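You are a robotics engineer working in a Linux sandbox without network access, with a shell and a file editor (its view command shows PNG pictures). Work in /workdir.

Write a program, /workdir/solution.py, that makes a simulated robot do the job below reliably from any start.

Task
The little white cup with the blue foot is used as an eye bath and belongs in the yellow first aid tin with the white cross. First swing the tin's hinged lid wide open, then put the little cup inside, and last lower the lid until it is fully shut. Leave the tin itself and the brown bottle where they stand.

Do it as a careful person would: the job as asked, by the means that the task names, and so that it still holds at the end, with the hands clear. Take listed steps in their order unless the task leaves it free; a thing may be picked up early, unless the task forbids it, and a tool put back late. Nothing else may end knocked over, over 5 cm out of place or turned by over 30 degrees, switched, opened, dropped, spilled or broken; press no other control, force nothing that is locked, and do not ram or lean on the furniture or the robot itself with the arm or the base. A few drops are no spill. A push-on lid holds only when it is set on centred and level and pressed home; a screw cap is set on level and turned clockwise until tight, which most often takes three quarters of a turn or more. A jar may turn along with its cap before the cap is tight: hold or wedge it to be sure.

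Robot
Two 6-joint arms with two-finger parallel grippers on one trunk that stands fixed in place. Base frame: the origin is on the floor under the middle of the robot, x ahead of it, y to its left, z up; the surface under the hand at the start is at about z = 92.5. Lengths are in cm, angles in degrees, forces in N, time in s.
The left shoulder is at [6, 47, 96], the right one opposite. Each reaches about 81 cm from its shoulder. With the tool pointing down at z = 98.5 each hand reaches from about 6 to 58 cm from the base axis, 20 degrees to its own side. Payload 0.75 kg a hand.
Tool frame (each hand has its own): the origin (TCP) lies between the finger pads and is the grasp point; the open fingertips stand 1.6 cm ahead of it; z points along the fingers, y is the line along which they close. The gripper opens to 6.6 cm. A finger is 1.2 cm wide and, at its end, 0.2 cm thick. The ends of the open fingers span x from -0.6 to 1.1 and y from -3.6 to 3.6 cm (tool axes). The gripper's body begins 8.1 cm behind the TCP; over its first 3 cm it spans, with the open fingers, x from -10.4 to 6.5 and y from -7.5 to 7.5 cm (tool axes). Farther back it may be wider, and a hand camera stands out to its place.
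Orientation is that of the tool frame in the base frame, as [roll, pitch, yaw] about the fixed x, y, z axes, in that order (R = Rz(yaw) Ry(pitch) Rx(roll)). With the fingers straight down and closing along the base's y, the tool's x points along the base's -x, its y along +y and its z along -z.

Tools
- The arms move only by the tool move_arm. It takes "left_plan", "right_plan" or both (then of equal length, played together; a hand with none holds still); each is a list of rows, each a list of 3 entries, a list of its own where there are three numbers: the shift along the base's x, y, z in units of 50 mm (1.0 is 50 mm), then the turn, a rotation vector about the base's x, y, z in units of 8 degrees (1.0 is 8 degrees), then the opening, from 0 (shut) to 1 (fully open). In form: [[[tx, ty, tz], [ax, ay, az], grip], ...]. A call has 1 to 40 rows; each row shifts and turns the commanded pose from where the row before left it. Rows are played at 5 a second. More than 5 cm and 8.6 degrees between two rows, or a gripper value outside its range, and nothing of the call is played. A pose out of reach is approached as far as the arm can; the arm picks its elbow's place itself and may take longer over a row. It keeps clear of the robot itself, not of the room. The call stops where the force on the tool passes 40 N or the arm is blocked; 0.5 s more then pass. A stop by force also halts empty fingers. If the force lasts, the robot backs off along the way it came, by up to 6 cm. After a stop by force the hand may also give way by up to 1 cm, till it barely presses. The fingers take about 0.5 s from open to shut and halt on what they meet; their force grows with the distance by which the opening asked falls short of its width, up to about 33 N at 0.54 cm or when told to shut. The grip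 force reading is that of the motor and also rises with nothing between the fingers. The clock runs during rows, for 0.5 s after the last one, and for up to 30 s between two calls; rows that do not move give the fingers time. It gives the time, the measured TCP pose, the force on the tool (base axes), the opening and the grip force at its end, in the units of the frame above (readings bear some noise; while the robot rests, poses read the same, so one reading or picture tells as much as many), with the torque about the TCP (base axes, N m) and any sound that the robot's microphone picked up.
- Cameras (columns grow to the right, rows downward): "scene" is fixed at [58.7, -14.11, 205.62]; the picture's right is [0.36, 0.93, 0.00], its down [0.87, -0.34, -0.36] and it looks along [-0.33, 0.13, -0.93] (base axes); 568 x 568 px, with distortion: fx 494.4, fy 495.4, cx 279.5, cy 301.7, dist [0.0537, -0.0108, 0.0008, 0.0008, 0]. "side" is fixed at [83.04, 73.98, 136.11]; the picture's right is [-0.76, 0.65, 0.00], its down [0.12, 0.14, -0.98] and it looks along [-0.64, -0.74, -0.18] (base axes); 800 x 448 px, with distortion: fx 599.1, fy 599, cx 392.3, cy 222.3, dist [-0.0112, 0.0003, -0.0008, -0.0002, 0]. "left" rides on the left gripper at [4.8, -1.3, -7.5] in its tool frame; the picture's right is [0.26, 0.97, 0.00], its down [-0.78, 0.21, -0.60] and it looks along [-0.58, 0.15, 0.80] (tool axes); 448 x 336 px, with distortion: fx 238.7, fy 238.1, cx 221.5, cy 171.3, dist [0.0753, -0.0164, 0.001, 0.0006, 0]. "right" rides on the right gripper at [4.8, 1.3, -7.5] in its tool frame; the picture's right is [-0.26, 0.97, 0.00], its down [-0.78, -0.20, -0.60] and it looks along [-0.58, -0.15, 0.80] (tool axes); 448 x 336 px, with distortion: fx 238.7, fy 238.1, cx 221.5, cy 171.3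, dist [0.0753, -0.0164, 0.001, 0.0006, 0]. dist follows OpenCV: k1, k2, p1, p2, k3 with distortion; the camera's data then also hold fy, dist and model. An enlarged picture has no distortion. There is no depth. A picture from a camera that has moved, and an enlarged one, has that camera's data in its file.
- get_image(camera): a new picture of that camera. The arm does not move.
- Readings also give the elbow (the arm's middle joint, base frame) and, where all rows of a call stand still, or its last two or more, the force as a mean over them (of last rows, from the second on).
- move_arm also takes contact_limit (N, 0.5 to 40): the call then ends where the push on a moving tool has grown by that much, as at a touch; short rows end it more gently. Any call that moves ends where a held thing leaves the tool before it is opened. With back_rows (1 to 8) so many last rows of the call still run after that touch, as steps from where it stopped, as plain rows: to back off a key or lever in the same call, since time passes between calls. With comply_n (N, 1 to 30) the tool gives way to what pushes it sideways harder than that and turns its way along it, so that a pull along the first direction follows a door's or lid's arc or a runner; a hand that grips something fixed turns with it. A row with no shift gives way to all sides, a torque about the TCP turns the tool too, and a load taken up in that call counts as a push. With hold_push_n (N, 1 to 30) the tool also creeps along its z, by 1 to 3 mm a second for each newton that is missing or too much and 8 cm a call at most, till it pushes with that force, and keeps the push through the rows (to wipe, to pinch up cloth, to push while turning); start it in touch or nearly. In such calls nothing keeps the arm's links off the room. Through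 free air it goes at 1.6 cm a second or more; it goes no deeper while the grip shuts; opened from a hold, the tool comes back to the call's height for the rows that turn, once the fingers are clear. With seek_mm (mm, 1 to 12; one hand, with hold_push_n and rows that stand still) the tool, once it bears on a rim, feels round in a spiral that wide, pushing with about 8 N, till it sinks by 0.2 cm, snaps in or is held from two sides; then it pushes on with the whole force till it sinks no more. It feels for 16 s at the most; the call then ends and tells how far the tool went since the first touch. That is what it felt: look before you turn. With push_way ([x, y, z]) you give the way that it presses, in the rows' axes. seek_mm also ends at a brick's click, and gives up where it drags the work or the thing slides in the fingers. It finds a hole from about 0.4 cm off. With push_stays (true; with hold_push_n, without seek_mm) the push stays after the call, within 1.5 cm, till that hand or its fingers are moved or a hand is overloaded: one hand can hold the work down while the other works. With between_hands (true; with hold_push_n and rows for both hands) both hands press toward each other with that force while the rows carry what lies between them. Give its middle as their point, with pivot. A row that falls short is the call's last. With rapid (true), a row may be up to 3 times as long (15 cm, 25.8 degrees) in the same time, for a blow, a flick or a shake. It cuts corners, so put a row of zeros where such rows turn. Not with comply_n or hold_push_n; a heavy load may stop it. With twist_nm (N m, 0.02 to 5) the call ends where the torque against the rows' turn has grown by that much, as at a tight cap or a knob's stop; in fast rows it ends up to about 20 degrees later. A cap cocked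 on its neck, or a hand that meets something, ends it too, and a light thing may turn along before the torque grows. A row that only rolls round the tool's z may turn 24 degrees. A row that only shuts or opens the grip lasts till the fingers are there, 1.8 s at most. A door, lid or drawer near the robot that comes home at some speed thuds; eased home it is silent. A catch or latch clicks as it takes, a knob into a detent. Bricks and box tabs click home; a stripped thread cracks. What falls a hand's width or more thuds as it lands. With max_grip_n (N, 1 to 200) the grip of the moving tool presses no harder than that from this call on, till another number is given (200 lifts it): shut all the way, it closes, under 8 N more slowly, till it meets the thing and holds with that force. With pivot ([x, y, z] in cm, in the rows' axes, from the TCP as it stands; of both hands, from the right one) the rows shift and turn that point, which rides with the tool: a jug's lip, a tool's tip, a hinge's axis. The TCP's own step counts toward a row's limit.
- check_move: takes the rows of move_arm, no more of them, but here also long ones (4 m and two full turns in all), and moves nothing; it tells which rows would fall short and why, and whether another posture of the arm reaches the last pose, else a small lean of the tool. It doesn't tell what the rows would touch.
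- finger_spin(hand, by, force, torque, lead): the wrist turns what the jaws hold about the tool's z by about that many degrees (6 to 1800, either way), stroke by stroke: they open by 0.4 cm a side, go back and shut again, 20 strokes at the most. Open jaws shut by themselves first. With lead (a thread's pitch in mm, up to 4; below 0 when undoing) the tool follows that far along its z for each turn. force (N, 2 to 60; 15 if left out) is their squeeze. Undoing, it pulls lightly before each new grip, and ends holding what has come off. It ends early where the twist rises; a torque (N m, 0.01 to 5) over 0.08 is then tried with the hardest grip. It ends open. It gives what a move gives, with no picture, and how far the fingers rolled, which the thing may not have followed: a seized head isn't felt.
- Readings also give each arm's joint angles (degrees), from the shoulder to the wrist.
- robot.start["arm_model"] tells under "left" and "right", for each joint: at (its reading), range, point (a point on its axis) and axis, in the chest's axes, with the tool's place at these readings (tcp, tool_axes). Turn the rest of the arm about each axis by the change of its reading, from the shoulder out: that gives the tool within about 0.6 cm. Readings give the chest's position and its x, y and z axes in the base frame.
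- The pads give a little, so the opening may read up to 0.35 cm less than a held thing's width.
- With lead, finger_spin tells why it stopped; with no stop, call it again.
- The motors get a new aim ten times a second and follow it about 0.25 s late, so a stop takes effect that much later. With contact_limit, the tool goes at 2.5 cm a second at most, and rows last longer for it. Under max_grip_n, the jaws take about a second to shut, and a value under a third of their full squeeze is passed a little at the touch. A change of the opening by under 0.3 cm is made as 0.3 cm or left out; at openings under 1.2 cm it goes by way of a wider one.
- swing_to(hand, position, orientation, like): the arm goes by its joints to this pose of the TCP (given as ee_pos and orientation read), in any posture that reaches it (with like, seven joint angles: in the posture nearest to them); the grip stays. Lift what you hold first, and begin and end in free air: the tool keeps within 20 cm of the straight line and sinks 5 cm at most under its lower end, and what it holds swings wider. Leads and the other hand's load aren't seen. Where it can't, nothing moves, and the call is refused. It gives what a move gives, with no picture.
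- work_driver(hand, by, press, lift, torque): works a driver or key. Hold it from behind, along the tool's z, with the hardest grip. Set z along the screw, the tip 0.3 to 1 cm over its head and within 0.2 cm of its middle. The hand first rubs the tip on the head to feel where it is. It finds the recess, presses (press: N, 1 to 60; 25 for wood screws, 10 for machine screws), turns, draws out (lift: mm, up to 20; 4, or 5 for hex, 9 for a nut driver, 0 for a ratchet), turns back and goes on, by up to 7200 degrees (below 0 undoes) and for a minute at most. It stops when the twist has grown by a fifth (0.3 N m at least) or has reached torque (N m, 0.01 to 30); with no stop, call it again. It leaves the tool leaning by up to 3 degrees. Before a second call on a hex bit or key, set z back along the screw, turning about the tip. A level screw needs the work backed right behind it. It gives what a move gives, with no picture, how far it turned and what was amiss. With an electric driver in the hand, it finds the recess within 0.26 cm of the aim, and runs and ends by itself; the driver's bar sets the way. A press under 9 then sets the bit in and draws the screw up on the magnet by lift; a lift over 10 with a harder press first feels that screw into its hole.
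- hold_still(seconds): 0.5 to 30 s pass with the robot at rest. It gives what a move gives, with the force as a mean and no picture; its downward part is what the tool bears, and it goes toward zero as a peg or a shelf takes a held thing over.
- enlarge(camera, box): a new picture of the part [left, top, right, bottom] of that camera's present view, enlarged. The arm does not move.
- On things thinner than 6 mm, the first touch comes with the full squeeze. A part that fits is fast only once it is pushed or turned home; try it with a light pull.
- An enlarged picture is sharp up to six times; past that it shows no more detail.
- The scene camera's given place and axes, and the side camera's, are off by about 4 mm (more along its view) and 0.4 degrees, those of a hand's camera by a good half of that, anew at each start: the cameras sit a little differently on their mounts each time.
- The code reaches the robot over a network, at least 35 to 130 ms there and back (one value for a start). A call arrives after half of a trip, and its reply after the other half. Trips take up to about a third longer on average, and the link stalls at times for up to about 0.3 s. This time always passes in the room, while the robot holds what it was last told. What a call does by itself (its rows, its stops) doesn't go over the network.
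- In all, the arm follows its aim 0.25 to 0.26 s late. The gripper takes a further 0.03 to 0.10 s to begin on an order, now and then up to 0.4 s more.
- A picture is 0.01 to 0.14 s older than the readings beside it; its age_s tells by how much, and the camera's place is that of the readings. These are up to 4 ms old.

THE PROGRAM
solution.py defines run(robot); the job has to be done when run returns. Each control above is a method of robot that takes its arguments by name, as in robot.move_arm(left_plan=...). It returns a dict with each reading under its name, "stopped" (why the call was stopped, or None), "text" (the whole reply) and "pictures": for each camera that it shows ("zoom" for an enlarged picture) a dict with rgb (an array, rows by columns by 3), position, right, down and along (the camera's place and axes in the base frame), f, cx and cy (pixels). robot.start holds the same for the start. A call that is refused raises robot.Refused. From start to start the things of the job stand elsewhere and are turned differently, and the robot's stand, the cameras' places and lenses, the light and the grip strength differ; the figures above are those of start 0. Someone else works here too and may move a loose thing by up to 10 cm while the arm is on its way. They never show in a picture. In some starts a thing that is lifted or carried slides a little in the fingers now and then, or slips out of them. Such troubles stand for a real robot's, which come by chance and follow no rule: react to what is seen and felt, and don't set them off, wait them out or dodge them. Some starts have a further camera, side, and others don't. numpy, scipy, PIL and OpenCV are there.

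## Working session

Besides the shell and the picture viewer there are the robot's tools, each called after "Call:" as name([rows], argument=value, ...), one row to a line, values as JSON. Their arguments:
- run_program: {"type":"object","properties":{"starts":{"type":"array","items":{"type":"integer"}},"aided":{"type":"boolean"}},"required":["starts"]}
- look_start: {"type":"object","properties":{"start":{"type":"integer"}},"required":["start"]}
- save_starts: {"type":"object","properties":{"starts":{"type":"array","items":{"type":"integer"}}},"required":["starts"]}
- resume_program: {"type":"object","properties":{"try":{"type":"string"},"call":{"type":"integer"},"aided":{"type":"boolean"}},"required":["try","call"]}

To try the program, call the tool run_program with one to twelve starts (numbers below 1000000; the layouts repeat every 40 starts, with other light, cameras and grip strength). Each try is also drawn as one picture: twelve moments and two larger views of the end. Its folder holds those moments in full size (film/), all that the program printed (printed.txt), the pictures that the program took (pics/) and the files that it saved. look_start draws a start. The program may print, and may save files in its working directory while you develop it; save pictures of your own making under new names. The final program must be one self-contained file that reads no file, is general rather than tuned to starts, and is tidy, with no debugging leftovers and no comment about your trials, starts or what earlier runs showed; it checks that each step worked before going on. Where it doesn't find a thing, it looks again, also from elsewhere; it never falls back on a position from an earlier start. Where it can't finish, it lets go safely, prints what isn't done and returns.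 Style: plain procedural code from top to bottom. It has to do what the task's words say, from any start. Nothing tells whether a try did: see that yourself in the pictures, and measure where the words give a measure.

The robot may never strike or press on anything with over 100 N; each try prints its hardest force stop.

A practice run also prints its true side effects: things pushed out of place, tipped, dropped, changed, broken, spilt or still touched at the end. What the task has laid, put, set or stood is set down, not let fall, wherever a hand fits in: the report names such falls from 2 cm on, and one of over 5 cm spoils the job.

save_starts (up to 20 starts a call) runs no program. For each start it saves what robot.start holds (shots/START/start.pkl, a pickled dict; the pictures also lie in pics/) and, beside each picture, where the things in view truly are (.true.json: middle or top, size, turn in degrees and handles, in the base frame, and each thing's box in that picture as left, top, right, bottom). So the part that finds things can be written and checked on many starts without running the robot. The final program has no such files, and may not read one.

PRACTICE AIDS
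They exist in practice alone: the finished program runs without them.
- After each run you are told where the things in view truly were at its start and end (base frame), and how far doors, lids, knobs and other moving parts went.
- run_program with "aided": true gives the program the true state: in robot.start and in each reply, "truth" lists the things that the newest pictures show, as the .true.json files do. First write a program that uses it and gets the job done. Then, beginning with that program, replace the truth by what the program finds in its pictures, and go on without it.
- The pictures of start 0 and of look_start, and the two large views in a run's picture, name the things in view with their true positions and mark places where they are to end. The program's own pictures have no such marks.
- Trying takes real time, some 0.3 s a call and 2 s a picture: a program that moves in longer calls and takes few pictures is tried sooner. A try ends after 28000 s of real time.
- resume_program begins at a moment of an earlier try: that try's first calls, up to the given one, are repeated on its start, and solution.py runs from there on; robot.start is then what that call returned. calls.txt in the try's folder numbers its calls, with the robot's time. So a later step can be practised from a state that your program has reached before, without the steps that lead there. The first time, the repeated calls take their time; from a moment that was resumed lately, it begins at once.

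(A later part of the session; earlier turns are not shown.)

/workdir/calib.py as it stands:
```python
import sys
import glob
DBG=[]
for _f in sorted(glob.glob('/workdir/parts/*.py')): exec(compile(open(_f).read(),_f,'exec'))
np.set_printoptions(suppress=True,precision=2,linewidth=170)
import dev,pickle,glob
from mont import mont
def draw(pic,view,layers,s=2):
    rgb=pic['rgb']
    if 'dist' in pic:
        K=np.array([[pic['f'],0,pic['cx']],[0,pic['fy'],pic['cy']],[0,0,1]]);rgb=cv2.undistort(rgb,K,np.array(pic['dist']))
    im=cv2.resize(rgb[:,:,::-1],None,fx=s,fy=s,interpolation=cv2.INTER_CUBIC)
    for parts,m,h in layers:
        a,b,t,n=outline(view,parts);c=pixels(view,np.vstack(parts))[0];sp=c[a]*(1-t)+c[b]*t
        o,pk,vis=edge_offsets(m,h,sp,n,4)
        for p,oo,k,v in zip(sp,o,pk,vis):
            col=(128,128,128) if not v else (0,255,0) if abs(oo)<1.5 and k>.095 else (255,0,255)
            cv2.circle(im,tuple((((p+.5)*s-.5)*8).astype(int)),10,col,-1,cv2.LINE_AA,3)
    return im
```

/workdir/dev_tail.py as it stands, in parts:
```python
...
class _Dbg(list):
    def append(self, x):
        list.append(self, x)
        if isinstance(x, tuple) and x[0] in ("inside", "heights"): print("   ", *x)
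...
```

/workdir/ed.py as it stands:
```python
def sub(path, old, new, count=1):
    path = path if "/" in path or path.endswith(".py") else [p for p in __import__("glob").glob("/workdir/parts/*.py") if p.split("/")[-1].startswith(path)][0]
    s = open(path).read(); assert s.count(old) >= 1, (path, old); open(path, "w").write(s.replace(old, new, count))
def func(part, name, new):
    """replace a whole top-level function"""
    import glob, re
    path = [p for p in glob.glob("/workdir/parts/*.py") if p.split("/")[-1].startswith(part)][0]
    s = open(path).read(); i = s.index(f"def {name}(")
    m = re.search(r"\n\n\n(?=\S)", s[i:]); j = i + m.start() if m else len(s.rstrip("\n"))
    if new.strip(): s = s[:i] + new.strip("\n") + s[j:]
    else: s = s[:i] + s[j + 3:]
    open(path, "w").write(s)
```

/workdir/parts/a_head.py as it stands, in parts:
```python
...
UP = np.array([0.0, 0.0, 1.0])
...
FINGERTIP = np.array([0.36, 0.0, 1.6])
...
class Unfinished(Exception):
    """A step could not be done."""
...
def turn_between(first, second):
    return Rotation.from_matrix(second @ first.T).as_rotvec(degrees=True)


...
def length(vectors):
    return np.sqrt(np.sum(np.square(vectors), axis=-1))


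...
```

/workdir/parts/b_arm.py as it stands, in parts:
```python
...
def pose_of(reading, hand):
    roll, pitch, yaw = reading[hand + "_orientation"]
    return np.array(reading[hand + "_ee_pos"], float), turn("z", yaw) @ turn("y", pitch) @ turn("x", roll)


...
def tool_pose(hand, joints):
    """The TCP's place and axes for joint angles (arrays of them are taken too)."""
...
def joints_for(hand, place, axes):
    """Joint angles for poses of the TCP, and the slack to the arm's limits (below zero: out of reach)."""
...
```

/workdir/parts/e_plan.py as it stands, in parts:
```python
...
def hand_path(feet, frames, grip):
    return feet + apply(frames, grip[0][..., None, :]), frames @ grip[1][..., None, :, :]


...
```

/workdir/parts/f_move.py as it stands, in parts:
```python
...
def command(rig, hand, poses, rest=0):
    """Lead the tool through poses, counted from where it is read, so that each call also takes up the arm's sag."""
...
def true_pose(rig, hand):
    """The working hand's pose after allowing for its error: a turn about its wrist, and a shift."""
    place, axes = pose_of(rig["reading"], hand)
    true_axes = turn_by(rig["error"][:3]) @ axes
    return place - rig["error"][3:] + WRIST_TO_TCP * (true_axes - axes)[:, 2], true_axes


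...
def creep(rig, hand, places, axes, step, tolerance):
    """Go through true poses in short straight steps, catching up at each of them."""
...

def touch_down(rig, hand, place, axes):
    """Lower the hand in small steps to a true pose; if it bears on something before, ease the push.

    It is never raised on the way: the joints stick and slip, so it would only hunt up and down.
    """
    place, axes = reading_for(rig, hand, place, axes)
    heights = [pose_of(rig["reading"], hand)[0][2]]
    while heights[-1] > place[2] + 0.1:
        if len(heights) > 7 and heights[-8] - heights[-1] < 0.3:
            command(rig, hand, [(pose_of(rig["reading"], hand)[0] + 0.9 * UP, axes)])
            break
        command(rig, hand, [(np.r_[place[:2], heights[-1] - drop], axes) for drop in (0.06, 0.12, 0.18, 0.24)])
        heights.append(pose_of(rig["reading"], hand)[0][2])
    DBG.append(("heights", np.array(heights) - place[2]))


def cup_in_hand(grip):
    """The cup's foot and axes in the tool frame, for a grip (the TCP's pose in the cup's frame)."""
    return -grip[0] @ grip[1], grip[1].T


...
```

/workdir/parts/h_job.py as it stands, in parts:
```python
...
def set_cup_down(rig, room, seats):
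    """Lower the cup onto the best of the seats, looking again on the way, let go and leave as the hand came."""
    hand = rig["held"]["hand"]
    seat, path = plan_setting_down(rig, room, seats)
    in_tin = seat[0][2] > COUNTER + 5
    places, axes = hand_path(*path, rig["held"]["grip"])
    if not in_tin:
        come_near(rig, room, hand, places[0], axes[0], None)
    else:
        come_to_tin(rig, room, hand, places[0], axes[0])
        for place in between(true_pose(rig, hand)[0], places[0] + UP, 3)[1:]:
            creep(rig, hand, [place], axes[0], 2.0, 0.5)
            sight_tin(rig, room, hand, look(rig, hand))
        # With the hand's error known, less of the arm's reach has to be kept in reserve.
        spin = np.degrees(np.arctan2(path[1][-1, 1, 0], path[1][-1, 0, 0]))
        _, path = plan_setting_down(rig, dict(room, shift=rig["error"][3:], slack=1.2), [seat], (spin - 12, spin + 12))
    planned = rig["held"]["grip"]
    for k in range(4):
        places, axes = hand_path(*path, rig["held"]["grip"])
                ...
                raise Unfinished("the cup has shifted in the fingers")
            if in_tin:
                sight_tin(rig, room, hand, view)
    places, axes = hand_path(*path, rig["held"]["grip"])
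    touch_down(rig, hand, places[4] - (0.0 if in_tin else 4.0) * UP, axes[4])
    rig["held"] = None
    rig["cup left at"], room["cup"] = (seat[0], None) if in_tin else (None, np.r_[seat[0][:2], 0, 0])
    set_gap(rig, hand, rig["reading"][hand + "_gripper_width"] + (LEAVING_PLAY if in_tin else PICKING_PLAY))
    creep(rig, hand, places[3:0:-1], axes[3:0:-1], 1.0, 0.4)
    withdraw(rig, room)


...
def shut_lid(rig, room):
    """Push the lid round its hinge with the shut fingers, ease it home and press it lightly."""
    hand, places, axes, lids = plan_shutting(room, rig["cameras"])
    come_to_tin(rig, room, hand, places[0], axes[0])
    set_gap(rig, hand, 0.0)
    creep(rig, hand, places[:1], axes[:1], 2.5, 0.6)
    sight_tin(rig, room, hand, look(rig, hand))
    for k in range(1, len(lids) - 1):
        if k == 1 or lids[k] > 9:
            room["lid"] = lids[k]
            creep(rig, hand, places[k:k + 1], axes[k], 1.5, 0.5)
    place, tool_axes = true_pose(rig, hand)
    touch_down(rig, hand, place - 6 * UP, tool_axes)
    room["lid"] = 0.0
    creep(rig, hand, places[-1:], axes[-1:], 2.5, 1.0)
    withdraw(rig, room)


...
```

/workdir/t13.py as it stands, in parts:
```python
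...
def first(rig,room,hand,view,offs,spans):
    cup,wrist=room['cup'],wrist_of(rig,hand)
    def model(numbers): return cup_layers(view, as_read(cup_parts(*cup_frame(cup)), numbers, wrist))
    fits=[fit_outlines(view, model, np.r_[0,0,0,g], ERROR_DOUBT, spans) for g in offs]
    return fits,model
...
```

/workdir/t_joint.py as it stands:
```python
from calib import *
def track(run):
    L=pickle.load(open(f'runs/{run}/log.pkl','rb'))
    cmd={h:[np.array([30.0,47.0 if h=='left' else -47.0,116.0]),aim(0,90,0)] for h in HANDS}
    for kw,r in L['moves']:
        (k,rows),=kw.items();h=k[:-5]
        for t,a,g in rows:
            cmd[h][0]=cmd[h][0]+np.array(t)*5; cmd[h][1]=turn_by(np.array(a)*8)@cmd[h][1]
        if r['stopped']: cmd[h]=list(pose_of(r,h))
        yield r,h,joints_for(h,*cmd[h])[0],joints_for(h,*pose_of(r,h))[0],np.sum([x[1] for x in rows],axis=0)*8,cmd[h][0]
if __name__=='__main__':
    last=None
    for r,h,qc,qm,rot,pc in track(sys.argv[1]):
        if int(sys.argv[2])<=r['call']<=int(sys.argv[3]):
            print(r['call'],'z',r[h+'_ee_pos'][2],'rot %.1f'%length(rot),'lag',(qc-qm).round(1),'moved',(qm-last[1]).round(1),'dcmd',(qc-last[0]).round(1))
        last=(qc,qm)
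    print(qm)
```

```bash
cd /workdir && cat parts/e_plan.py
```

```text
# ---------------------------------------------------------------- choosing poses and paths

def upright_distance(balls, aside, height):
    """The least distance of balls from an upright thing, given their centres' distance beside it and its height."""
    above = balls[..., 2] - COUNTER - height
    distances = np.hypot(np.maximum(aside, 0), np.maximum(above, 0)) + np.minimum(np.maximum(aside, above), 0)
    return (distances - balls[..., 3]).min(axis=-1)


def clearance(room, balls, lid):
    """The least distance of a body of balls from the counter and the things on it, and from its cluttered back."""
    distances = [(balls[..., 2] - balls[..., 3]).min(axis=-1) - COUNTER]
    if room["tin"] is not None:
        local = into_tin(room["tin"], balls[..., :3])
        beside = box_distance(local[..., :2], BODY[:, :2])
        # A body is either outside the tin or reaches in through its mouth; it can't be on both sides of the thin wall.
        distances += [np.maximum(upright_distance(balls, beside, BODY[1, 2]),
                                 upright_distance(balls, np.maximum(-beside - WALL, beside - 4), BODY[1, 2])),
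                      (box_distance(swung(local, -np.asarray(lid)[..., None]), LID) - balls[..., 3]).min(axis=-1)]
    for name, radius, height in (("bottle", BOTTLE_RADIUS + 0.5, BOTTLE_HEIGHT), ("cup", CUP_RADIUS + 1, CUP_HEIGHT)):
        if room[name] is not None:
            distances.append(upright_distance(balls, length(balls[..., :2] - room[name][:2]) - radius, height))
    aside = sample(room["clutter"], (balls[..., :2] - MAP_CORNER)[..., ::-1], 20.0)
    return np.min(distances, axis=0), upright_distance(balls, aside, APPLIANCE_HEIGHT)


def tightness(margin, wanted):
    """No cost for the wanted margin or more, and a steeply rising one for less."""
    return np.maximum(wanted / np.maximum(margin, 0.1) - 1, 0) + 20 * np.maximum(0.1 - margin, 0)


def pose_risks(room, hand, places, axes, lid, tips, tip_room, arm_room=3.0):
    """For poses of the TCP, a cost for the nearness of the arm's limits and of things to the arm and its tips."""
    arm, arm_back = clearance(room, arm_balls(hand, places, axes), lid)
    tip, tip_back = clearance(room, placed(tips, places, axes), lid)
    return (tightness(joints_for(hand, places + room["shift"], axes)[1], room["slack"]) + tightness(arm, max(tip_room, arm_room))
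            + tightness(tip, tip_room) + 0.5 * np.maximum(3.0 - np.minimum(arm_back, tip_back), 0))


def path_risks(room, hand, places, axes, lid, tips, *wanted):
    """The worst risk along each of many short paths; very high for those that the arm can't follow.

    A path costs more for each time that the hand has failed while it was turned about the same way.
    """
    axes = np.broadcast_to(axes, places.shape + (3,))
    joints, slack = joints_for(hand, places + room["shift"], axes)
    able = (slack.min(axis=1) > 0.1) & (np.abs(np.diff(joints, axis=1)).max(axis=(1, 2), initial=0) < 70)
    risks = 1000 - slack.min(axis=1)
    if able.any():
        risks[able] = pose_risks(room, hand, places[able], axes[able], lid, tips, *wanted).max(axis=1)
    for failed_hand, failed_axes in room["failures"]:
        risks += (failed_hand == hand) * (np.sum(axes[:, 0] * failed_axes, axis=(1, 2)) > 2.85)
    return risks


def search(cost, bounds):
    """The least cost within bounds and the numbers that give it; cost takes many rows of numbers at once.

    The best of many random guesses are improved by random steps, and fewer of them are kept in each round.
    """
    random, (low, high), size = np.random.default_rng(0), np.transpose(bounds), len(bounds)
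    best = random.uniform(low, high, (300 * size, size))
    costs = cost(best)
    for kept in np.geomspace(9 * size, 3, 4 * size).astype(int):
        order, shape = np.argsort(costs)[:kept], (36 * size // kept, kept, size)
        steps = random.normal(size=shape) * 10 ** random.uniform(-2.2, -0.5, shape) * (random.random(shape) < 0.6)
        tried = np.clip(best[order] + steps * (high - low), low, high)
        costs = np.vstack([costs[order], cost(tried.reshape(-1, size)).reshape(-1, kept)])
        best, costs = np.vstack([best[None, order], tried])[costs.argmin(axis=0), np.arange(kept)], costs.min(axis=0)
    return costs.min(), best[costs.argmin()]


def cheapest(options, what):
    """The rest of the option with the least cost, which comes first in each."""
    cost, *rest = min(options, key=lambda option: option[0])
    DBG.append(cost)
    if cost > TOO_RISKY:
        raise Unfinished("no arm can safely reach " + what)
    return rest


def view_costs(camera, places, axes, points):
    """The share of the points that a hand camera would miss from each pose."""
    if points is None:
        return 0.0
    mount, along = camera
    toward = (points - places[:, None]) @ axes - mount
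    aside = np.degrees(np.arccos(np.clip(toward @ along / length(toward), -1, 1)))
    return np.mean(np.clip((aside - 30) / 15, 0, 1) + aside / 300, axis=-1)


def plan_look(room, cameras, point, directions, distance):
    """A hand and its pose for a look at a point from about one of these directions."""
    directions = np.array(directions) / length(directions)[:, None]
    axes = aim(*grid(np.arange(-120, 121, 15), np.arange(0, 91, 15), np.arange(-180, 180, 45)).T)
    options = []
    for hand, (mount, along) in cameras.items():
        places = point - axes @ (mount + distance * along)
        costs = (path_risks(room, hand, places[:, None], axes[:, None], room["lid"], finger_balls(FULL_GAP), FREE_ROOM + 1)
                 + 10 * (1 + (axes @ along @ directions.T).min(axis=1)))
        options.append((costs.min(), hand, places[costs.argmin()], axes[costs.argmin()]))
    return cheapest(options, "a place to look from")


def lifting_path(room, side, numbers):
    """Places, axes and lid angles that take the lower fingertip up the wall, under the lip, round the hinge and away.

    Once the lid has a start, the tip lets go of it to reach farther in, since sliding on it would drag the tin.
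    The numbers are the place along the lip and the hand's slant to the wall, its pitch and its lean.
    """
    tin, lid, wall = room["tin"], room["lid"], BODY[1, 0] - room["depth"]
    across, slant, pitch, lean = np.moveaxis(numbers, -1, 0)[..., None]
    axes = aim(tin[2] + 180 + slant, pitch, lean - 90 * side)
    toward_wall = -np.sign(axes[..., 0] @ turn("z", tin[2])[:, :1])
    tip = FINGERTIP + [0, side * FULL_GAP / 2, 0] + toward_wall * [np.ptp(FINGER[0, 1:3]) / 2, 0, 0]
    climb = swung([[wall + 2.0, 0, 12.0], [wall + 1.5, 0, 10.5], [wall + 0.7, 0, 11.5], [wall, 0, 13.2]], lid)
    angles = lid + (WIDE_OPEN - lid) * np.r_[0.0, 0.07, 0.14, 0.26, 0.2, 0.2, np.linspace(0.3, 1, 7)]
    radii = np.r_[wall - HINGE[0] - np.array([0.0, 0.1, 0.2, 0.3, 0.3]), [LIFTING_RADIUS] * 8]
    arc = swung(HINGE + radii[:, None] * [1, 0, 0], angles)
    points = np.vstack([climb, arc, arc[-1] + [2.5, 0.0, 0.0]]) + across[..., None] * [0, 1, 0]
    back = np.r_[3.0, 1.0, np.zeros(len(climb) + len(arc) - 2), 3.0]
    places = from_tin(tin, points) - apply(axes, tip) - back[:, None] * axes[..., 2]
    return places, np.broadcast_to(axes, places.shape + (3,)), np.maximum.accumulate(np.r_[[lid] * len(climb), angles, lid])


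def plan_opening(room, cameras):
    """The hand and its path for lifting the lid."""
    options, some = [], [0, 1, 3, 6, 9, 11, 13, 15, -2, -1]
    for hand, side in itertools.product(HANDS, (1, -1)):
        def cost(numbers):
            places, axes, lids = lifting_path(room, side, numbers)
            across, slant, pitch, lean = numbers.T
            camera_out = into_tin(room["tin"], places[:, 3] + axes[:, 3] @ cameras[hand][0])[:, 0] - BODY[1, 0]
            return (path_risks(room, hand, places[:, some], axes[:, some], lids[some], finger_balls(FULL_GAP, side), 0.7)
                    + (slant / 70) ** 4 + ((pitch - 8) / 18) ** 2 + (lean / 30) ** 2 + (across / 11) ** 6
                    + 0.5 * np.maximum(6 - camera_out, 0))
        least, numbers = search(cost, [(-11.2, 11.2), (-100, 100), (-5, 35), (-25, 25)])
        options.append((least, hand, *lifting_path(room, side, numbers)))
        DBG.append((hand, side, least, numbers))
    return cheapest(options, "the lip of the lid")


def shutting_path(room, numbers, steps):
    """Places, axes and lid angles that bring the shut fingers behind the lid, lower it and rise again.

    The numbers are the place along the lid, the hand's heading, pitch and roll, and its pitch at the end.
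    """
    across, heading, pitch, roll, last_pitch = np.moveaxis(numbers, -1, 0)[..., None]
    done = np.r_[0.0, 0.0, np.linspace(0, 1, steps), 1.0]
    lids = room["lid"] * (1 - done)
    axes = aim(heading, pitch + done * (last_pitch - pitch), roll)
    points = np.tile([HINGE[0] + 9.0, 0.0, LID[1, 2] + 0.3], (len(done), 1))
    points[[0, 1, -1]] += [[1.5, 0.0, 2.0], [0.0, 0.0, 1.6], [0.0, 0.0, 2.0]]
    back = np.r_[4.0, np.zeros(steps + 1), 2.0]
    tips = from_tin(room["tin"], swung(points + across[..., None] * [0, 1, 0], lids))
    return tips - axes @ FINGERTIP - back[:, None] * axes[..., 2], axes, lids


def plan_shutting(room, cameras):
    """The hand and its path for lowering the lid."""
    options = []
    for hand in HANDS:
        def cost(numbers):
            across, _, pitch, _, last_pitch = numbers.T
            places, axes, lids = shutting_path(room, numbers, 5)
            return (path_risks(room, hand, places, axes, lids, finger_balls(0.0, 1, -1), 0.8)
                    + 3 * view_costs(cameras[hand], places[:, 0] - 4 * axes[:, 0, :, 2] + 4 * UP, axes[:, 0], tin_corners(room))
                    + 0.5 * (across / 9) ** 4 + 0.5 * (1 - last_pitch / 90) ** 2 + 0.5 * ((last_pitch - pitch) / 45) ** 2)
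        least, numbers = search(cost, [(-10, 10), (-135, 135), (0, 90), (0, 360), (30, 90)])
        options.append((least, hand, *shutting_path(room, numbers, 11)))
        DBG.append((hand, least, numbers))
    return cheapest(options, "the back of the lid")


def picking_path(cup, grips, spins):
    """Places and axes that come to a cup and rise with it, for grips (poses of the TCP in the cup's frame)."""
    foot, frame = cup_frame(cup)
    frames = frame @ turn("z", spins)
    grasp, axes = foot + apply(frames, grips[0]), frames @ grips[1]
    return np.stack([grasp - 7.5 * axes[..., 2], grasp - 3.5 * axes[..., 2], grasp, grasp + 5 * UP], axis=-2), axes


def grip_costs(grips):
    """Steep grips hold better than flat ones, and wide ones better than narrow ones."""
    return 1.5 * (1 + grips[1][..., 2, 2]) + 0.4 / grips[2]


def one_grip(grips, index):
    return grips[0][index], grips[1][index], grips[2]


def as_table(grip):
    return grip[0][None, None], grip[1][None, None], grip[2]


def picking_gap(grip):
    return min(grip[2] + PICKING_PLAY, FULL_GAP)


def picking_costs(room, hand, cup, grips):
    """For each grip the least cost of picking the cup up, and the turn about the cup's axis that gives it."""
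    spins = np.arange(0, 360, 10)
    places, axes = picking_path(cup, [part[:, :, None] for part in grips[:2]], spins)
    risks = path_risks(dict(room, cup=None), hand, places.reshape(-1, 4, 3), axes.reshape(-1, 1, 3, 3), room["lid"],
                       finger_balls(picking_gap(grips)), 1.2).reshape(places.shape[:3])
    return risks.min(axis=-1) + grip_costs(grips), spins[risks.argmin(axis=-1)]


def lowering_path(seat, numbers):
    """The cup's foot and axes on its way down to a seat (the same two at rest there).

    The numbers are its turn about its axis, its nod and lean, the gap left under it, and the further nod and the
    offset that it has at the start.
    """
    spin, nod, lean, gap, first_nod, x, y = np.moveaxis(numbers, -1, 0)[..., None]
    heights = np.array([8.5, 6.0, 3.6, 1.4, 0.0])
    ahead = (heights / heights[0]) ** 1.5
    frames = seat[1][..., None, :, :] @ turn("z", spin) @ turn("y", nod + ahead * first_nod) @ turn("x", lean)
    rise = heights + gap + FOOT_RADIUS * np.radians(np.hypot(nod, lean))
    return seat[0][..., None, :] + np.stack([ahead * x, ahead * y, rise], axis=-1), frames


def hand_path(feet, frames, grip):
    return feet + apply(frames, grip[0][..., None, :]), frames @ grip[1][..., None, :, :]


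def plan_lowering(room, hand, grips, costs, seats, spins=(-270, 270)):
    """The least cost of setting the cup on one of the seats (foot, axes, cost), with the grip's index, the seat and the path."""
    room = dict(room, cup=None)
    feet, frames, seat_costs = (np.array(part) for part in zip(*seats))

    def cost(numbers):
        index, seat = tuple(numbers[:, :2].astype(int).T), numbers[:, 2].astype(int)
        _, nod, lean, gap, first_nod, x, y = numbers[:, 3:].T
        path = lowering_path((feet[seat], frames[seat]), numbers[:, 3:])
        risks = path_risks(room, hand, *hand_path(*path, one_grip(grips, index)), room["lid"],
                           finger_balls(grips[2] + LEAVING_PLAY), 1.5, 2.2)
        return (risks + tightness(clearance(room, placed(CUP_BALLS, *path), room["lid"])[0].min(axis=1), 1.8) + costs[index]
                + seat_costs[seat] + (nod / 8) ** 2 + (lean / 5) ** 2 + (gap / 0.6) ** 2
                + (first_nod / 25) ** 2 + (x * x + y * y) / 15)

    least, numbers = search(cost, [(0, count - 0.01) for count in (*costs.shape, len(seats))]
                            + [spins, (-14, 14), (-9, 9), (0.1, 1.0), (-25, 25), (-4, 4), (-4, 4)])
    seat = seats[int(numbers[2])]
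    DBG.append((hand, least, numbers))
    return least, tuple(numbers[:2].astype(int)), seat, lowering_path(seat, numbers[3:])


def tin_seats(room):
    """The floor of the tin is taken by bandage rolls, so the cup is stood on one of them."""
    return [(top, np.eye(3), 0.0) for top in from_tin(room["tin"], ROLL_TOPS)]


def counter_seats(room, hand, onward_hand, onward_grip):
    """Free spots from which the cup can be taken on; a lying cup may first be turned with its mouth to the arm."""
    seats = []
    for spot in room["free spots"]:
        cost = picking_costs(room, onward_hand, np.r_[spot, 0, 0], as_table(onward_grip))[0].item()
        seats.append((*cup_frame(np.r_[spot, 0, 0]), cost))
        if room["cup"][3]:
            heading = np.degrees(np.arctan2(*(SHOULDER[hand][:2] - spot)[::-1]))
            seats.append((*cup_frame(np.r_[spot, heading, LYING]), cost + 2 * RELAY_COST))
    return sorted(seats, key=lambda seat: seat[2])


def best_carrying(room, ways, seats):
    """Of the ways (hand, grips, their costs) to hold the cup, the best for the seats: its cost, hand, grip and seat."""
    best = (np.inf,)
    for hand, grips, costs in sorted(ways, key=lambda way: way[2].min()):
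        if costs.min() < best[0]:
            cost, index, seat, _ = plan_lowering(room, hand, grips, costs, seats(hand))
            best = min(best, (cost, hand, one_grip(grips, index), seat), key=lambda option: option[0])
    return best


def plan_carrying(room):
    """The hand, its grip and turn for picking the cup up, and the seats to take it to.

    Where no hand does well both at the cup and in the tin, the cup is first taken to a better spot on the counter.
    """
    ways = [(hand, grips, picking_costs(room, hand, room["cup"], grips)[0]) for hand in HANDS for grips in GRIPS]
    direct, hand, grip, _ = best_carrying(room, ways, lambda _: tin_seats(room))
    options = [(direct, hand, grip, tin_seats(room))]
    if direct > RELAY_COST and len(room["free spots"]):
        onward, *second, _ = best_carrying(room, [(hand, grips, grip_costs(grips)) for hand, grips, _ in ways], lambda _: tin_seats(room))
        if direct > onward + RELAY_COST:
            cost, hand, grip, seat = best_carrying(room, ways, lambda hand: counter_seats(room, hand, *second))
            options.append((cost + onward + RELAY_COST, hand, grip, [seat]))
            DBG.append(("relay", onward, second, cost, direct))
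    hand, grip, seats = cheapest(options, "the cup and the tin")
    return hand, grip, picking_costs(room, hand, room["cup"], as_table(grip))[1].item(), seats
```

```bash
cd /workdir && export OMP_NUM_THREADS=1 && cat > t_lag.py <<'E'
from t_joint import *
import glob
import matplotlib; matplotlib.use('Agg')
E
python3 -c "import matplotlib" 2>&1 | tail -1; for r in 51 142 133 159; do echo == $r; grep -n -B3 -A2 "heights" runs/022_start$r/log.txt | cut -c1-150 | head -16; done
```

```text
ModuleNotFoundError: No module named 'matplotlib'
== 51
87-    TRUE egg cup (36.5, 10.0, 106.0, 5) #125
88-    TRUE egg cup (36.5, 10.1, 105.3, 5) #126
89-    TRUE egg cup (36.5, 10.3, 103.2, 6) #127
90:    heights [1.21 2.26 2.88 2.8  2.12 0.07]
91-    TRUE egg cup (36.5, 10.1, 102.5, 1) #128
92-    NOTE 173.4 stopped in row 2 (right hand): the force on the tool passed its limit at 40 N (the readings are from after the stop); the commanded 
--
127-    TRUE first aid tin lid (6.0,) #194
128-    TRUE first aid tin lid (-0.0,) #195
129-    NOTE 264.5 None heard: thud #195
130:    heights [6.   6.01 5.64 4.79 4.74 4.76 4.77 4.81 4.77 4.78 4.77]
131- creep t=276.2 #205 +2 cpu 0 off 0.97 at [ 35.77  11.44 113.21] hpr(76,38,-180)
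132- plan_staging t=276.2 #205 +0 cpu 2 offset [-0.11 -3.21  2.91] room 5.0
== 142
91-    TRUE egg cup (43.7, -8.1, 103.6, 2) #138
92-    TRUE egg cup (43.8, -8.1, 102.9, 2) #139
93-    TRUE egg cup (43.8, -8.1, 102.3, 2) #140
94:    heights [ 1.64  1.85  2.11  2.57  2.2   2.1   1.47  1.    0.26 -0.41]
95-    TRUE egg cup (43.8, -8.1, 102.5, 0) #141
96-PUT right w0.6 p110 s-8 c0.0 cup z 102.3 tilt 2 off [0.  0.1] roll tilts [None, None, None] -> cup z 102.5 tilt 0 off [0.  0.1] roll tilts [None, N
--
125-    TRUE first aid tin lid (0.6,) #202
126-    TRUE first aid tin lid (0.1,) #204
127-    TRUE first aid tin lid (-0.0,) #205
128:    heights [6.   5.72 5.4  5.21 5.09 5.08 5.12 5.01 4.99 4.98 4.99]
129- creep t=284.9 #210 +2 cpu 0 off 0.36 at [ 38.99 -13.02 113.71] hpr(-13,47,160)
130- plan_staging t=284.9 #210 +0 cpu 2 offset [-0.01 -0.06  2.05] room 5.0
== 133
153-    TRUE egg cup (43.3, -1.1, 105.5, 6) #189
154-    TRUE egg cup (43.5, -1.1, 105.2, 6) #190
155-    TRUE egg cup (43.5, -1.0, 105.8, 7) #191
156:    heights [0.9  0.75 0.37 0.22 0.48 0.65 1.62 1.37]
157-    TRUE egg cup (42.1, 5.4, 95.5, 0) #192
158-PUT right w0.6 p40 s8 c8.1 cup z 105.8 tilt 7 off [-0.1  0.7] roll tilts [None, None, None] -> cup z 95.5 tilt 0 off [3.8 2.5] roll tilts [None, N
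--
212-    TRUE first aid tin lid (2.9,) #290
213-    TRUE first aid tin lid (-0.0,) #291
214-    NOTE 545.6 None heard: thud #291
215:    heights [6.   5.9  5.38 4.99 4.99 4.96 4.96 5.01 4.98 4.99 4.98]
216- creep t=557.3 #301 +2 cpu 0 off 0.73 at [ 43.57  -0.14 113.76] hpr(33,48,-158)
217- plan_staging t=557.3 #301 +0 cpu 1 offset [-0.05 -1.64  2.34] room 5.0
== 159
90-    TRUE egg cup (33.2, 16.1, 95.2, 4) #156
91-    TRUE egg cup (33.1, 16.1, 95.2, 4) #157
92-    TRUE egg cup (33.1, 16.0, 95.2, 4) #159
93:    heights [5.61 4.99 4.68 4.43 4.31 4.25 3.98 3.83 3.81 3.77 3.74 3.74 3.74 3.74]
94-    TRUE egg cup (33.2, 15.9, 95.1, 0) #161
95-PUT right w4.7 p35 s-0 c1.1 cup z 95.2 tilt 4 off [-4.4 12.5] roll tilts [None, None, None] -> cup z 95.1 tilt 0 off [-4.3 12.4] roll tilts [None, 
--
152-    TRUE egg cup (42.8, -1.5, 103.5, 10) #259
153-    TRUE egg cup (42.9, -1.5, 103.6, 11) #260
154-    TRUE egg cup (42.8, -1.5, 104.7, 11) #261
155:    heights [1.44 1.41 1.14 1.05 1.06 1.09 1.   1.05 1.12]
156-    TRUE egg cup (45.4, -7.1, 95.5, 0) #262
157-PUT left w0.6 p126 s13 c0.0 cup z 104.7 tilt 11 off [ 0.  -0.4] roll tilts [None, None, None] -> cup z 95.5 tilt 0 off [-2.9 -3.2] roll tilts [Non
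--
210-    TRUE egg cup (45.3, -7.2, 95.5, 0) #350
211-    TRUE first aid tin (42.7, -1.1, 99.5, 0, 139.0) #350
```

```bash
cd /workdir && export OMP_NUM_THREADS=1 && python3 t_joint.py 022_start51 116 129; sed -n 92p runs/022_start51/log.txt;  python3 t_joint.py 022_start133 178 191; python3 t_joint.py 022_start159 248 261
```

```text
117 z 109.54 rot 1.0 lag [-0.3 -2.6  0.2  0.3 -0.5  0.1] moved [-0.3 -0.2  1.8  0.6 -0.5  1.3] dcmd [-0.4 -0.9  2.9  0.7 -1.2  1.6]
118 z 108.03 rot 1.0 lag [0. 0. 0. 0. 0. 0.] moved [-0.5 -0.3  2.8  1.  -1.5  1.2] dcmd [-0.3  2.3  2.5  0.7 -1.   1.1]
119 z 108.04 rot 0.7 lag [-0.  -0.7  0.1 -0.2 -0.1  0.2] moved [ 0.  -0.1  0.1  0.  -0.1 -0.1] dcmd [ 0.  -0.7  0.2 -0.2 -0.2  0.1]
120 z 108.14 rot 0.8 lag [ 0.  -1.5  0.7 -0.5 -0.3  0.8] moved [-0.   0.2 -0.5  0.1  0.2 -0.4] dcmd [-0.  -0.6  0.1 -0.2 -0.1  0.2]
121 z 108.48 rot 0.9 lag [ 0.  -2.   1.2 -0.2 -0.3  0.5] moved [ 0.  -0.2  0.1 -0.6 -0.3  0.9] dcmd [ 0.  -0.8  0.5 -0.3 -0.2  0.6]
123 z 109.53 rot 1.9 lag [ 0.  -1.2  2.  -0.3 -0.7  1. ] moved [-0.5  0.1 -3.   2.2  1.8 -2.4] dcmd [-0.5  0.9 -2.2  2.1  1.4 -1.9]
124 z 110.15 rot 1.0 lag [-0.   0.6 -0.2  0.1  0.3 -0.2] moved [ 0.   0.3 -1.6 -0.1  0.8 -0.9] dcmd [ 0.   2.2 -3.8  0.4  1.7 -2. ]
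125 z 110.07 rot 1.2 lag [-0.   0.4  0.5  0.1 -0.   0.1] moved [-0.   3.9 -7.6  0.8  3.3 -3.5] dcmd [-0.   3.7 -6.9  0.7  3.  -3.3]
126 z 109.39 rot 0.1 lag [-0.  -0.5  1.5  0.  -0.6  0.6] moved [ 0.   0.5  0.3  0.   0.  -0. ] dcmd [-0.  -0.5  1.3 -0.  -0.6  0.5]
127 z 107.34 rot 0.7 lag [-0.  -2.4  2.1 -0.4 -0.9  1. ] moved [ 0.  -0.3  4.4 -0.  -2.   2.1] dcmd [-0.  -2.3  4.9 -0.4 -2.3  2.5]
128 z 107.13 rot 0.0 lag [0. 0. 0. 0. 0. 0.] moved [-0.  -0.5  1.3 -0.  -0.7  0.6] dcmd [ 0.   1.9 -0.8  0.3  0.3 -0.5]
129 z 106.34 rot 1.1 lag [ 0.1 -1.7  0.7 -0.3 -0.4  0.4] moved [ 0.  -0.   1.6 -0.4 -0.6  0.8] dcmd [ 0.1 -1.8  2.3 -0.7 -1.   1.2]
[  0.05 -19.5   90.48   0.21 109.11  -0.08]
    NOTE 173.4 stopped in row 2 (right hand): the force on the tool passed its limit at 40 N (the readings are from after the stop); the commanded pose is now the measured one stopped in row 2 (right hand): the force on the tool passed its limit at 40 N (the readings are from after the stop); the commanded pose is now the measured one #128
178 z 109.05 rot 2.2 lag [ 0.2 -2.4  0.2 -0.2 -0.4 -0.8] moved [ 0.7  0.4  4.4 -2.9 -1.7 -2.1] dcmd [ 0.6 -0.5  2.5 -2.5 -1.2 -1.4]
179 z 109.8 rot 1.9 lag [ 0.1 -2.7 -1.3  0.4  0.2 -0.1] moved [ 0.  -0.3 -1.  -0.2 -0.1  0.3] dcmd [-0.1 -0.6 -2.4  0.4  0.6  1. ]
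181 z 109.46 rot 2.8 lag [ 0.2 -3.4  0.7 -0.1 -0.8 -0.9] moved [ 0.5 -0.4  0.1 -2.4 -0.1 -1.2] dcmd [ 0.7 -1.   2.1 -2.9 -1.1 -2. ]
182 z 109.05 rot 0.6 lag [ 0.4 -2.9 -0.1 -0.2 -0.3 -0.2] moved [ 0.  -1.1  2.8 -0.3 -1.6 -1.3] dcmd [ 0.1 -0.6  2.  -0.4 -1.2 -0.7]
184 z 108.9 rot 0.7 lag [ 0.2 -3.4  1.1 -0.3 -0.8 -1.1] moved [ 0.1 -0.1  0.4 -0.2 -0.4 -0.5] dcmd [-0.1 -0.6  1.5 -0.2 -0.9 -1.4]
185 z 108.52 rot 0.4 lag [ 0.1 -3.7  1.3 -0.2 -0.9 -1.1] moved [-0.  -0.3  1.3 -0.1 -0.6 -1.2] dcmd [-0.2 -0.6  1.6 -0.1 -0.7 -1.2]
186 z 108.37 rot 0.2 lag [-0.  -3.1  0.4  0.1 -0.5 -0.6] moved [-0.1 -1.2  2.5 -0.3 -1.1 -1.3] dcmd [-0.1 -0.6  1.6  0.  -0.6 -0.8]
187 z 108.63 rot 0.4 lag [-0.  -2.5  0.5  0.3 -0.6 -0.8] moved [-0.  -0.1 -0.4  0.   0.3  0.3] dcmd [-0.1  0.5 -0.3  0.2  0.2  0.1]
188 z 108.8 rot 0.4 lag [ 0.  -1.6 -0.5  0.1 -0.2 -0.4] moved [-0.1 -0.1  0.2  0.4 -0.1 -0.1] dcmd [-0.   0.8 -0.8  0.2  0.3  0.3]
189 z 109.77 rot 0.5 lag [ 0.1 -0.5 -0.2 -0.  -0.2 -0.7] moved [-0.  -0.  -1.9 -0.   0.6  1.1] dcmd [ 0.1  1.1 -1.6 -0.1  0.6  0.8]
190 z 109.52 rot 1.1 lag [ 0.2 -0.8  0.5  0.1 -0.3 -0.8] moved [ 0.   2.4 -4.2 -0.   1.7  2.2] dcmd [ 0.1  2.1 -3.5  0.1  1.5  2. ]
191 z 110.21 rot 0.2 lag [ 0.1 -1.1  0.4 -0.  -0.4 -0.7] moved [ 0.   1.8 -4.7  0.6  1.8  2.6] dcmd [-0.   1.6 -4.7  0.5  1.8  2.7]
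[ -0.23 -19.26  91.14   0.21 108.63  -0.47]
248 z 108.2 rot 0.4 lag [ 0.3 -3.1  0.9 -0.6 -1.1  0.6] moved [ 0.  -0.5  3.2 -0.2 -2.9  1.2] dcmd [ 0.  -0.7  3.6 -0.3 -3.   1.2]
250 z 107.12 rot 0.1 lag [ 0.3 -3.2  1.1 -0.8 -1.1  0.6] moved [-0.  -0.5  2.8 -0.2 -2.2  0.9] dcmd [-0.  -0.5  3.  -0.4 -2.2  0.9]
251 z 105.96 rot 0.2 lag [ 0.3 -3.1  0.9 -1.  -0.9  1. ] moved [ 0.  -0.4  2.9 -0.4 -2.3  0.5] dcmd [-0.  -0.3  2.7 -0.6 -2.1  0.9]
253 z 105.93 rot 0.4 lag [ 0.3 -3.   1.1 -0.9 -1.1  1.2] moved [-0.  -0.1  0.2 -0.1  0.2  0.3] dcmd [ 0.   0.   0.3 -0.  -0.1  0.5]
254 z 105.66 rot 0.2 lag [ 0.3 -2.8  0.8 -0.8 -1.   1. ] moved [ 0.   0.   0.5  0.  -0.5  0.4] dcmd [ 0.   0.1  0.2  0.1 -0.3  0.2]
255 z 105.57 rot 0.1 lag [ 0.3 -2.6  0.6 -0.7 -0.8  0.7] moved [ 0.  -0.1  0.5 -0.1 -0.5  0.3] dcmd [ 0.   0.1  0.3  0.  -0.3  0. ]
256 z 105.58 rot 0.4 lag [ 0.2 -2.4  0.8 -0.6 -1.1  0.5] moved [ 0.1  0.  -0.1 -0.1  0.4  0. ] dcmd [-0.   0.2  0.   0.1  0.  -0.2]
257 z 105.61 rot 0.2 lag [ 0.2 -2.2  0.7 -0.5 -0.8  0.5] moved [-0.  -0.1  0.2  0.1 -0.7 -0.2] dcmd [-0.1  0.2  0.1  0.1 -0.3 -0.2]
258 z 105.52 rot 0.6 lag [ 0.2 -2.   0.7 -0.8 -0.9  0.9] moved [-0.1  0.1 -0.2  0.4  0.6 -0.4] dcmd [-0.1  0.3 -0.1  0.1  0.4 -0. ]
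259 z 105.57 rot 0.2 lag [ 0.2 -1.8  0.9 -0.8 -1.2  0.8] moved [-0.  -0.   0.  -0.4 -0.   0.5] dcmd [ 0.   0.2  0.2 -0.4 -0.3  0.4]
260 z 105.64 rot 0.3 lag [ 0.3 -1.5  1.  -0.7 -1.   0.8] moved [ 0.  -0.   0.  -0.1 -0.4 -0.2] dcmd [ 0.   0.2  0.1  0.1 -0.2 -0.2]
261 z 106.76 rot 0.5 lag [ 0.2 -1.   0.4 -0.4 -0.6  0.6] moved [ 0.  -0.  -2.1  0.4  2.  -1. ] dcmd [-0.   0.5 -2.7  0.6  2.5 -1.1]
[ -0.29 -18.84  90.45   0.3  109.39  -0.68]
```

```bash
cd /workdir && export OMP_NUM_THREADS=1 && mkdir -p old/parts5 && cp parts/*.py old/parts5/ && cat > e1.py <<'E'
from ed import *
func("f","touch_down",'''def nudge(rig, hand, point, shift):
    """Shift a point of the tool a little. The shoulder sticks the most, so the other joints do it and the hand turns a bit."""
    place, axes = pose_of(rig["reading"], hand)
    joints, others = joints_for(hand, place, axes)[0], np.delete(np.eye(6), 1, axis=0)
    places, turned = tool_pose(hand, joints + others)
    effects = np.hstack([places - place + (turned - axes) @ point, 0.03 * turn_between(axes, turned), 0.02 * np.eye(5)])
    change = np.linalg.lstsq(effects.T, np.r_[shift, np.zeros(8)], rcond=None)[0] @ others
    command(rig, hand, [tool_pose(hand, joints + share * change) for share in (0.25, 0.5, 0.75, 1.0)])


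def true_place(rig, hand, point):
    place, axes = true_pose(rig, hand)
    return place + axes @ point


def ease(rig, hand, point, goal, step):
    """Raise or lower a point of the tool by steps to a true place, keeping it in line with that place.

    If it bears on something before, the push is taken back. Gives the way that is left.
    """
    left = goal - true_place(rig, hand, point)
    least, pushed = left[2] / step, 0.0
    DBG.append(("way", left))
    while left[2] / step > 0.4:
        if pushed > 2.0:
            nudge(rig, hand, point, -1.2 * np.sign(step) * UP)
            break
        rise = step if length(left[:2]) < 0.2 + 0.3 * abs(left[2]) else step / 3
        nudge(rig, hand, point, np.r_[np.clip(0.7 * left[:2], -0.25, 0.25), rise])
        left = goal - true_place(rig, hand, point)
        least, pushed = (left[2] / step, 0.0) if left[2] / step < least - 1 else (least, pushed + abs(rise))
        DBG.append(("way", left))
    return abs(left[2])
''')
sub("h",'''    places, axes = hand_path(*path, rig["held"]["grip"])
    touch_down(rig, hand, places[4] - (0.0 if in_tin else 4.0) * UP, axes[4])
    rig["held"] = None
''','''    places, axes = hand_path(*path, rig["held"]["grip"])
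    foot = cup_in_hand(rig["held"]["grip"])[0]
    if ease(rig, hand, foot, path[0][4] - (0.0 if in_tin else 3.0) * UP, -0.25) > 0.8 and in_tin:
        raise Unfinished("the cup doesn't get down to its seat")
    rig["held"] = None
''')
sub("h",'''    creep(rig, hand, places[3:0:-1], axes[3:0:-1], 1.0, 0.4)
''','''    ease(rig, hand, np.zeros(3), true_pose(rig, hand)[0] + 1.8 * UP, 0.6)
    creep(rig, hand, places[2:0:-1], axes[2:0:-1], 1.0, 0.4)
''')
sub("h",'''    place, tool_axes = true_pose(rig, hand)
    touch_down(rig, hand, place - 6 * UP, tool_axes)
''','''    ease(rig, hand, FINGERTIP, true_place(rig, hand, FINGERTIP) - 5 * UP, -0.25)
''')
sub("a","Rotation.from_matrix(second @ first.T)","Rotation.from_matrix(second @ first.T)")
E
python3 e1.py; cat build.sh; head -20 calib.py; cat rp.py | head -40
```

```text
#!/bin/bash
# build.sh dev  -> solution.py with logging;  build.sh -> clean solution.py
cd /workdir
if [ "$1" = dev ]; then cat parts/*.py dev_tail.py > solution.py
else cat parts/*.py | grep -v -e '^ *DBG\.' -e '^ *SHOW(' > solution.py; fi
python3 -c "import ast;ast.parse(open('solution.py').read())" && wc -l solution.py
import sys
import glob
DBG=[]
for _f in sorted(glob.glob('/workdir/parts/*.py')): exec(compile(open(_f).read(),_f,'exec'))
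np.set_printoptions(suppress=True,precision=2,linewidth=170)
import dev,pickle,glob
from mont import mont
def draw(pic,view,layers,s=2):
    rgb=pic['rgb']
    if 'dist' in pic:
        K=np.array([[pic['f'],0,pic['cx']],[0,pic['fy'],pic['cy']],[0,0,1]]);rgb=cv2.undistort(rgb,K,np.array(pic['dist']))
    im=cv2.resize(rgb[:,:,::-1],None,fx=s,fy=s,interpolation=cv2.INTER_CUBIC)
    for parts,m,h in layers:
        a,b,t,n=outline(view,parts);c=pixels(view,np.vstack(parts))[0];sp=c[a]*(1-t)+c[b]*t
        o,pk,vis=edge_offsets(m,h,sp,n,4)
        for p,oo,k,v in zip(sp,o,pk,vis):
            col=(128,128,128) if not v else (0,255,0) if abs(oo)<1.5 and k>.095 else (255,0,255)
            cv2.circle(im,tuple((((p+.5)*s-.5)*8).astype(int)),10,col,-1,cv2.LINE_AA,3)
    return im
# replay helper: rebuild (rig, room, view) at a logged picture
from calib import *
SHOWN=[]
def SHOW(view, model, numbers, share, count, cov, name): SHOWN.append((view, model, numbers, share, count, cov, name))
import calib; calib.SHOW=SHOW
_mv=calib.make_view
def mv(p):
    v=_mv(p); v['pic']=p; return v
calib.make_view=mv
class R:
    def __init__(s,f): s.f=f
    def get_image(s,camera): return s.f
    def enlarge(s,**k): return s.f
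def load(run): return pickle.load(open(f'runs/{run}/log.pkl','rb'))
def at(L,call):
    f=[f for f in L['fits'] if f['call']==call][0]
    rig,room,stack=pickle.loads(pickle.dumps(f['state']))
    rig['robot']=R(f); rig['reading']=f['reading']
    room['clutter']=BACK_OF_COUNTER - MAP_CORNER[0] - np.indices(MAP_SIZE, np.float32)[0]
    return rig,room,f
def pic(k=-1,s=2):
    view, model, numbers,*_=SHOWN[k]
    return draw(view['pic'],view,model(numbers),s)
```

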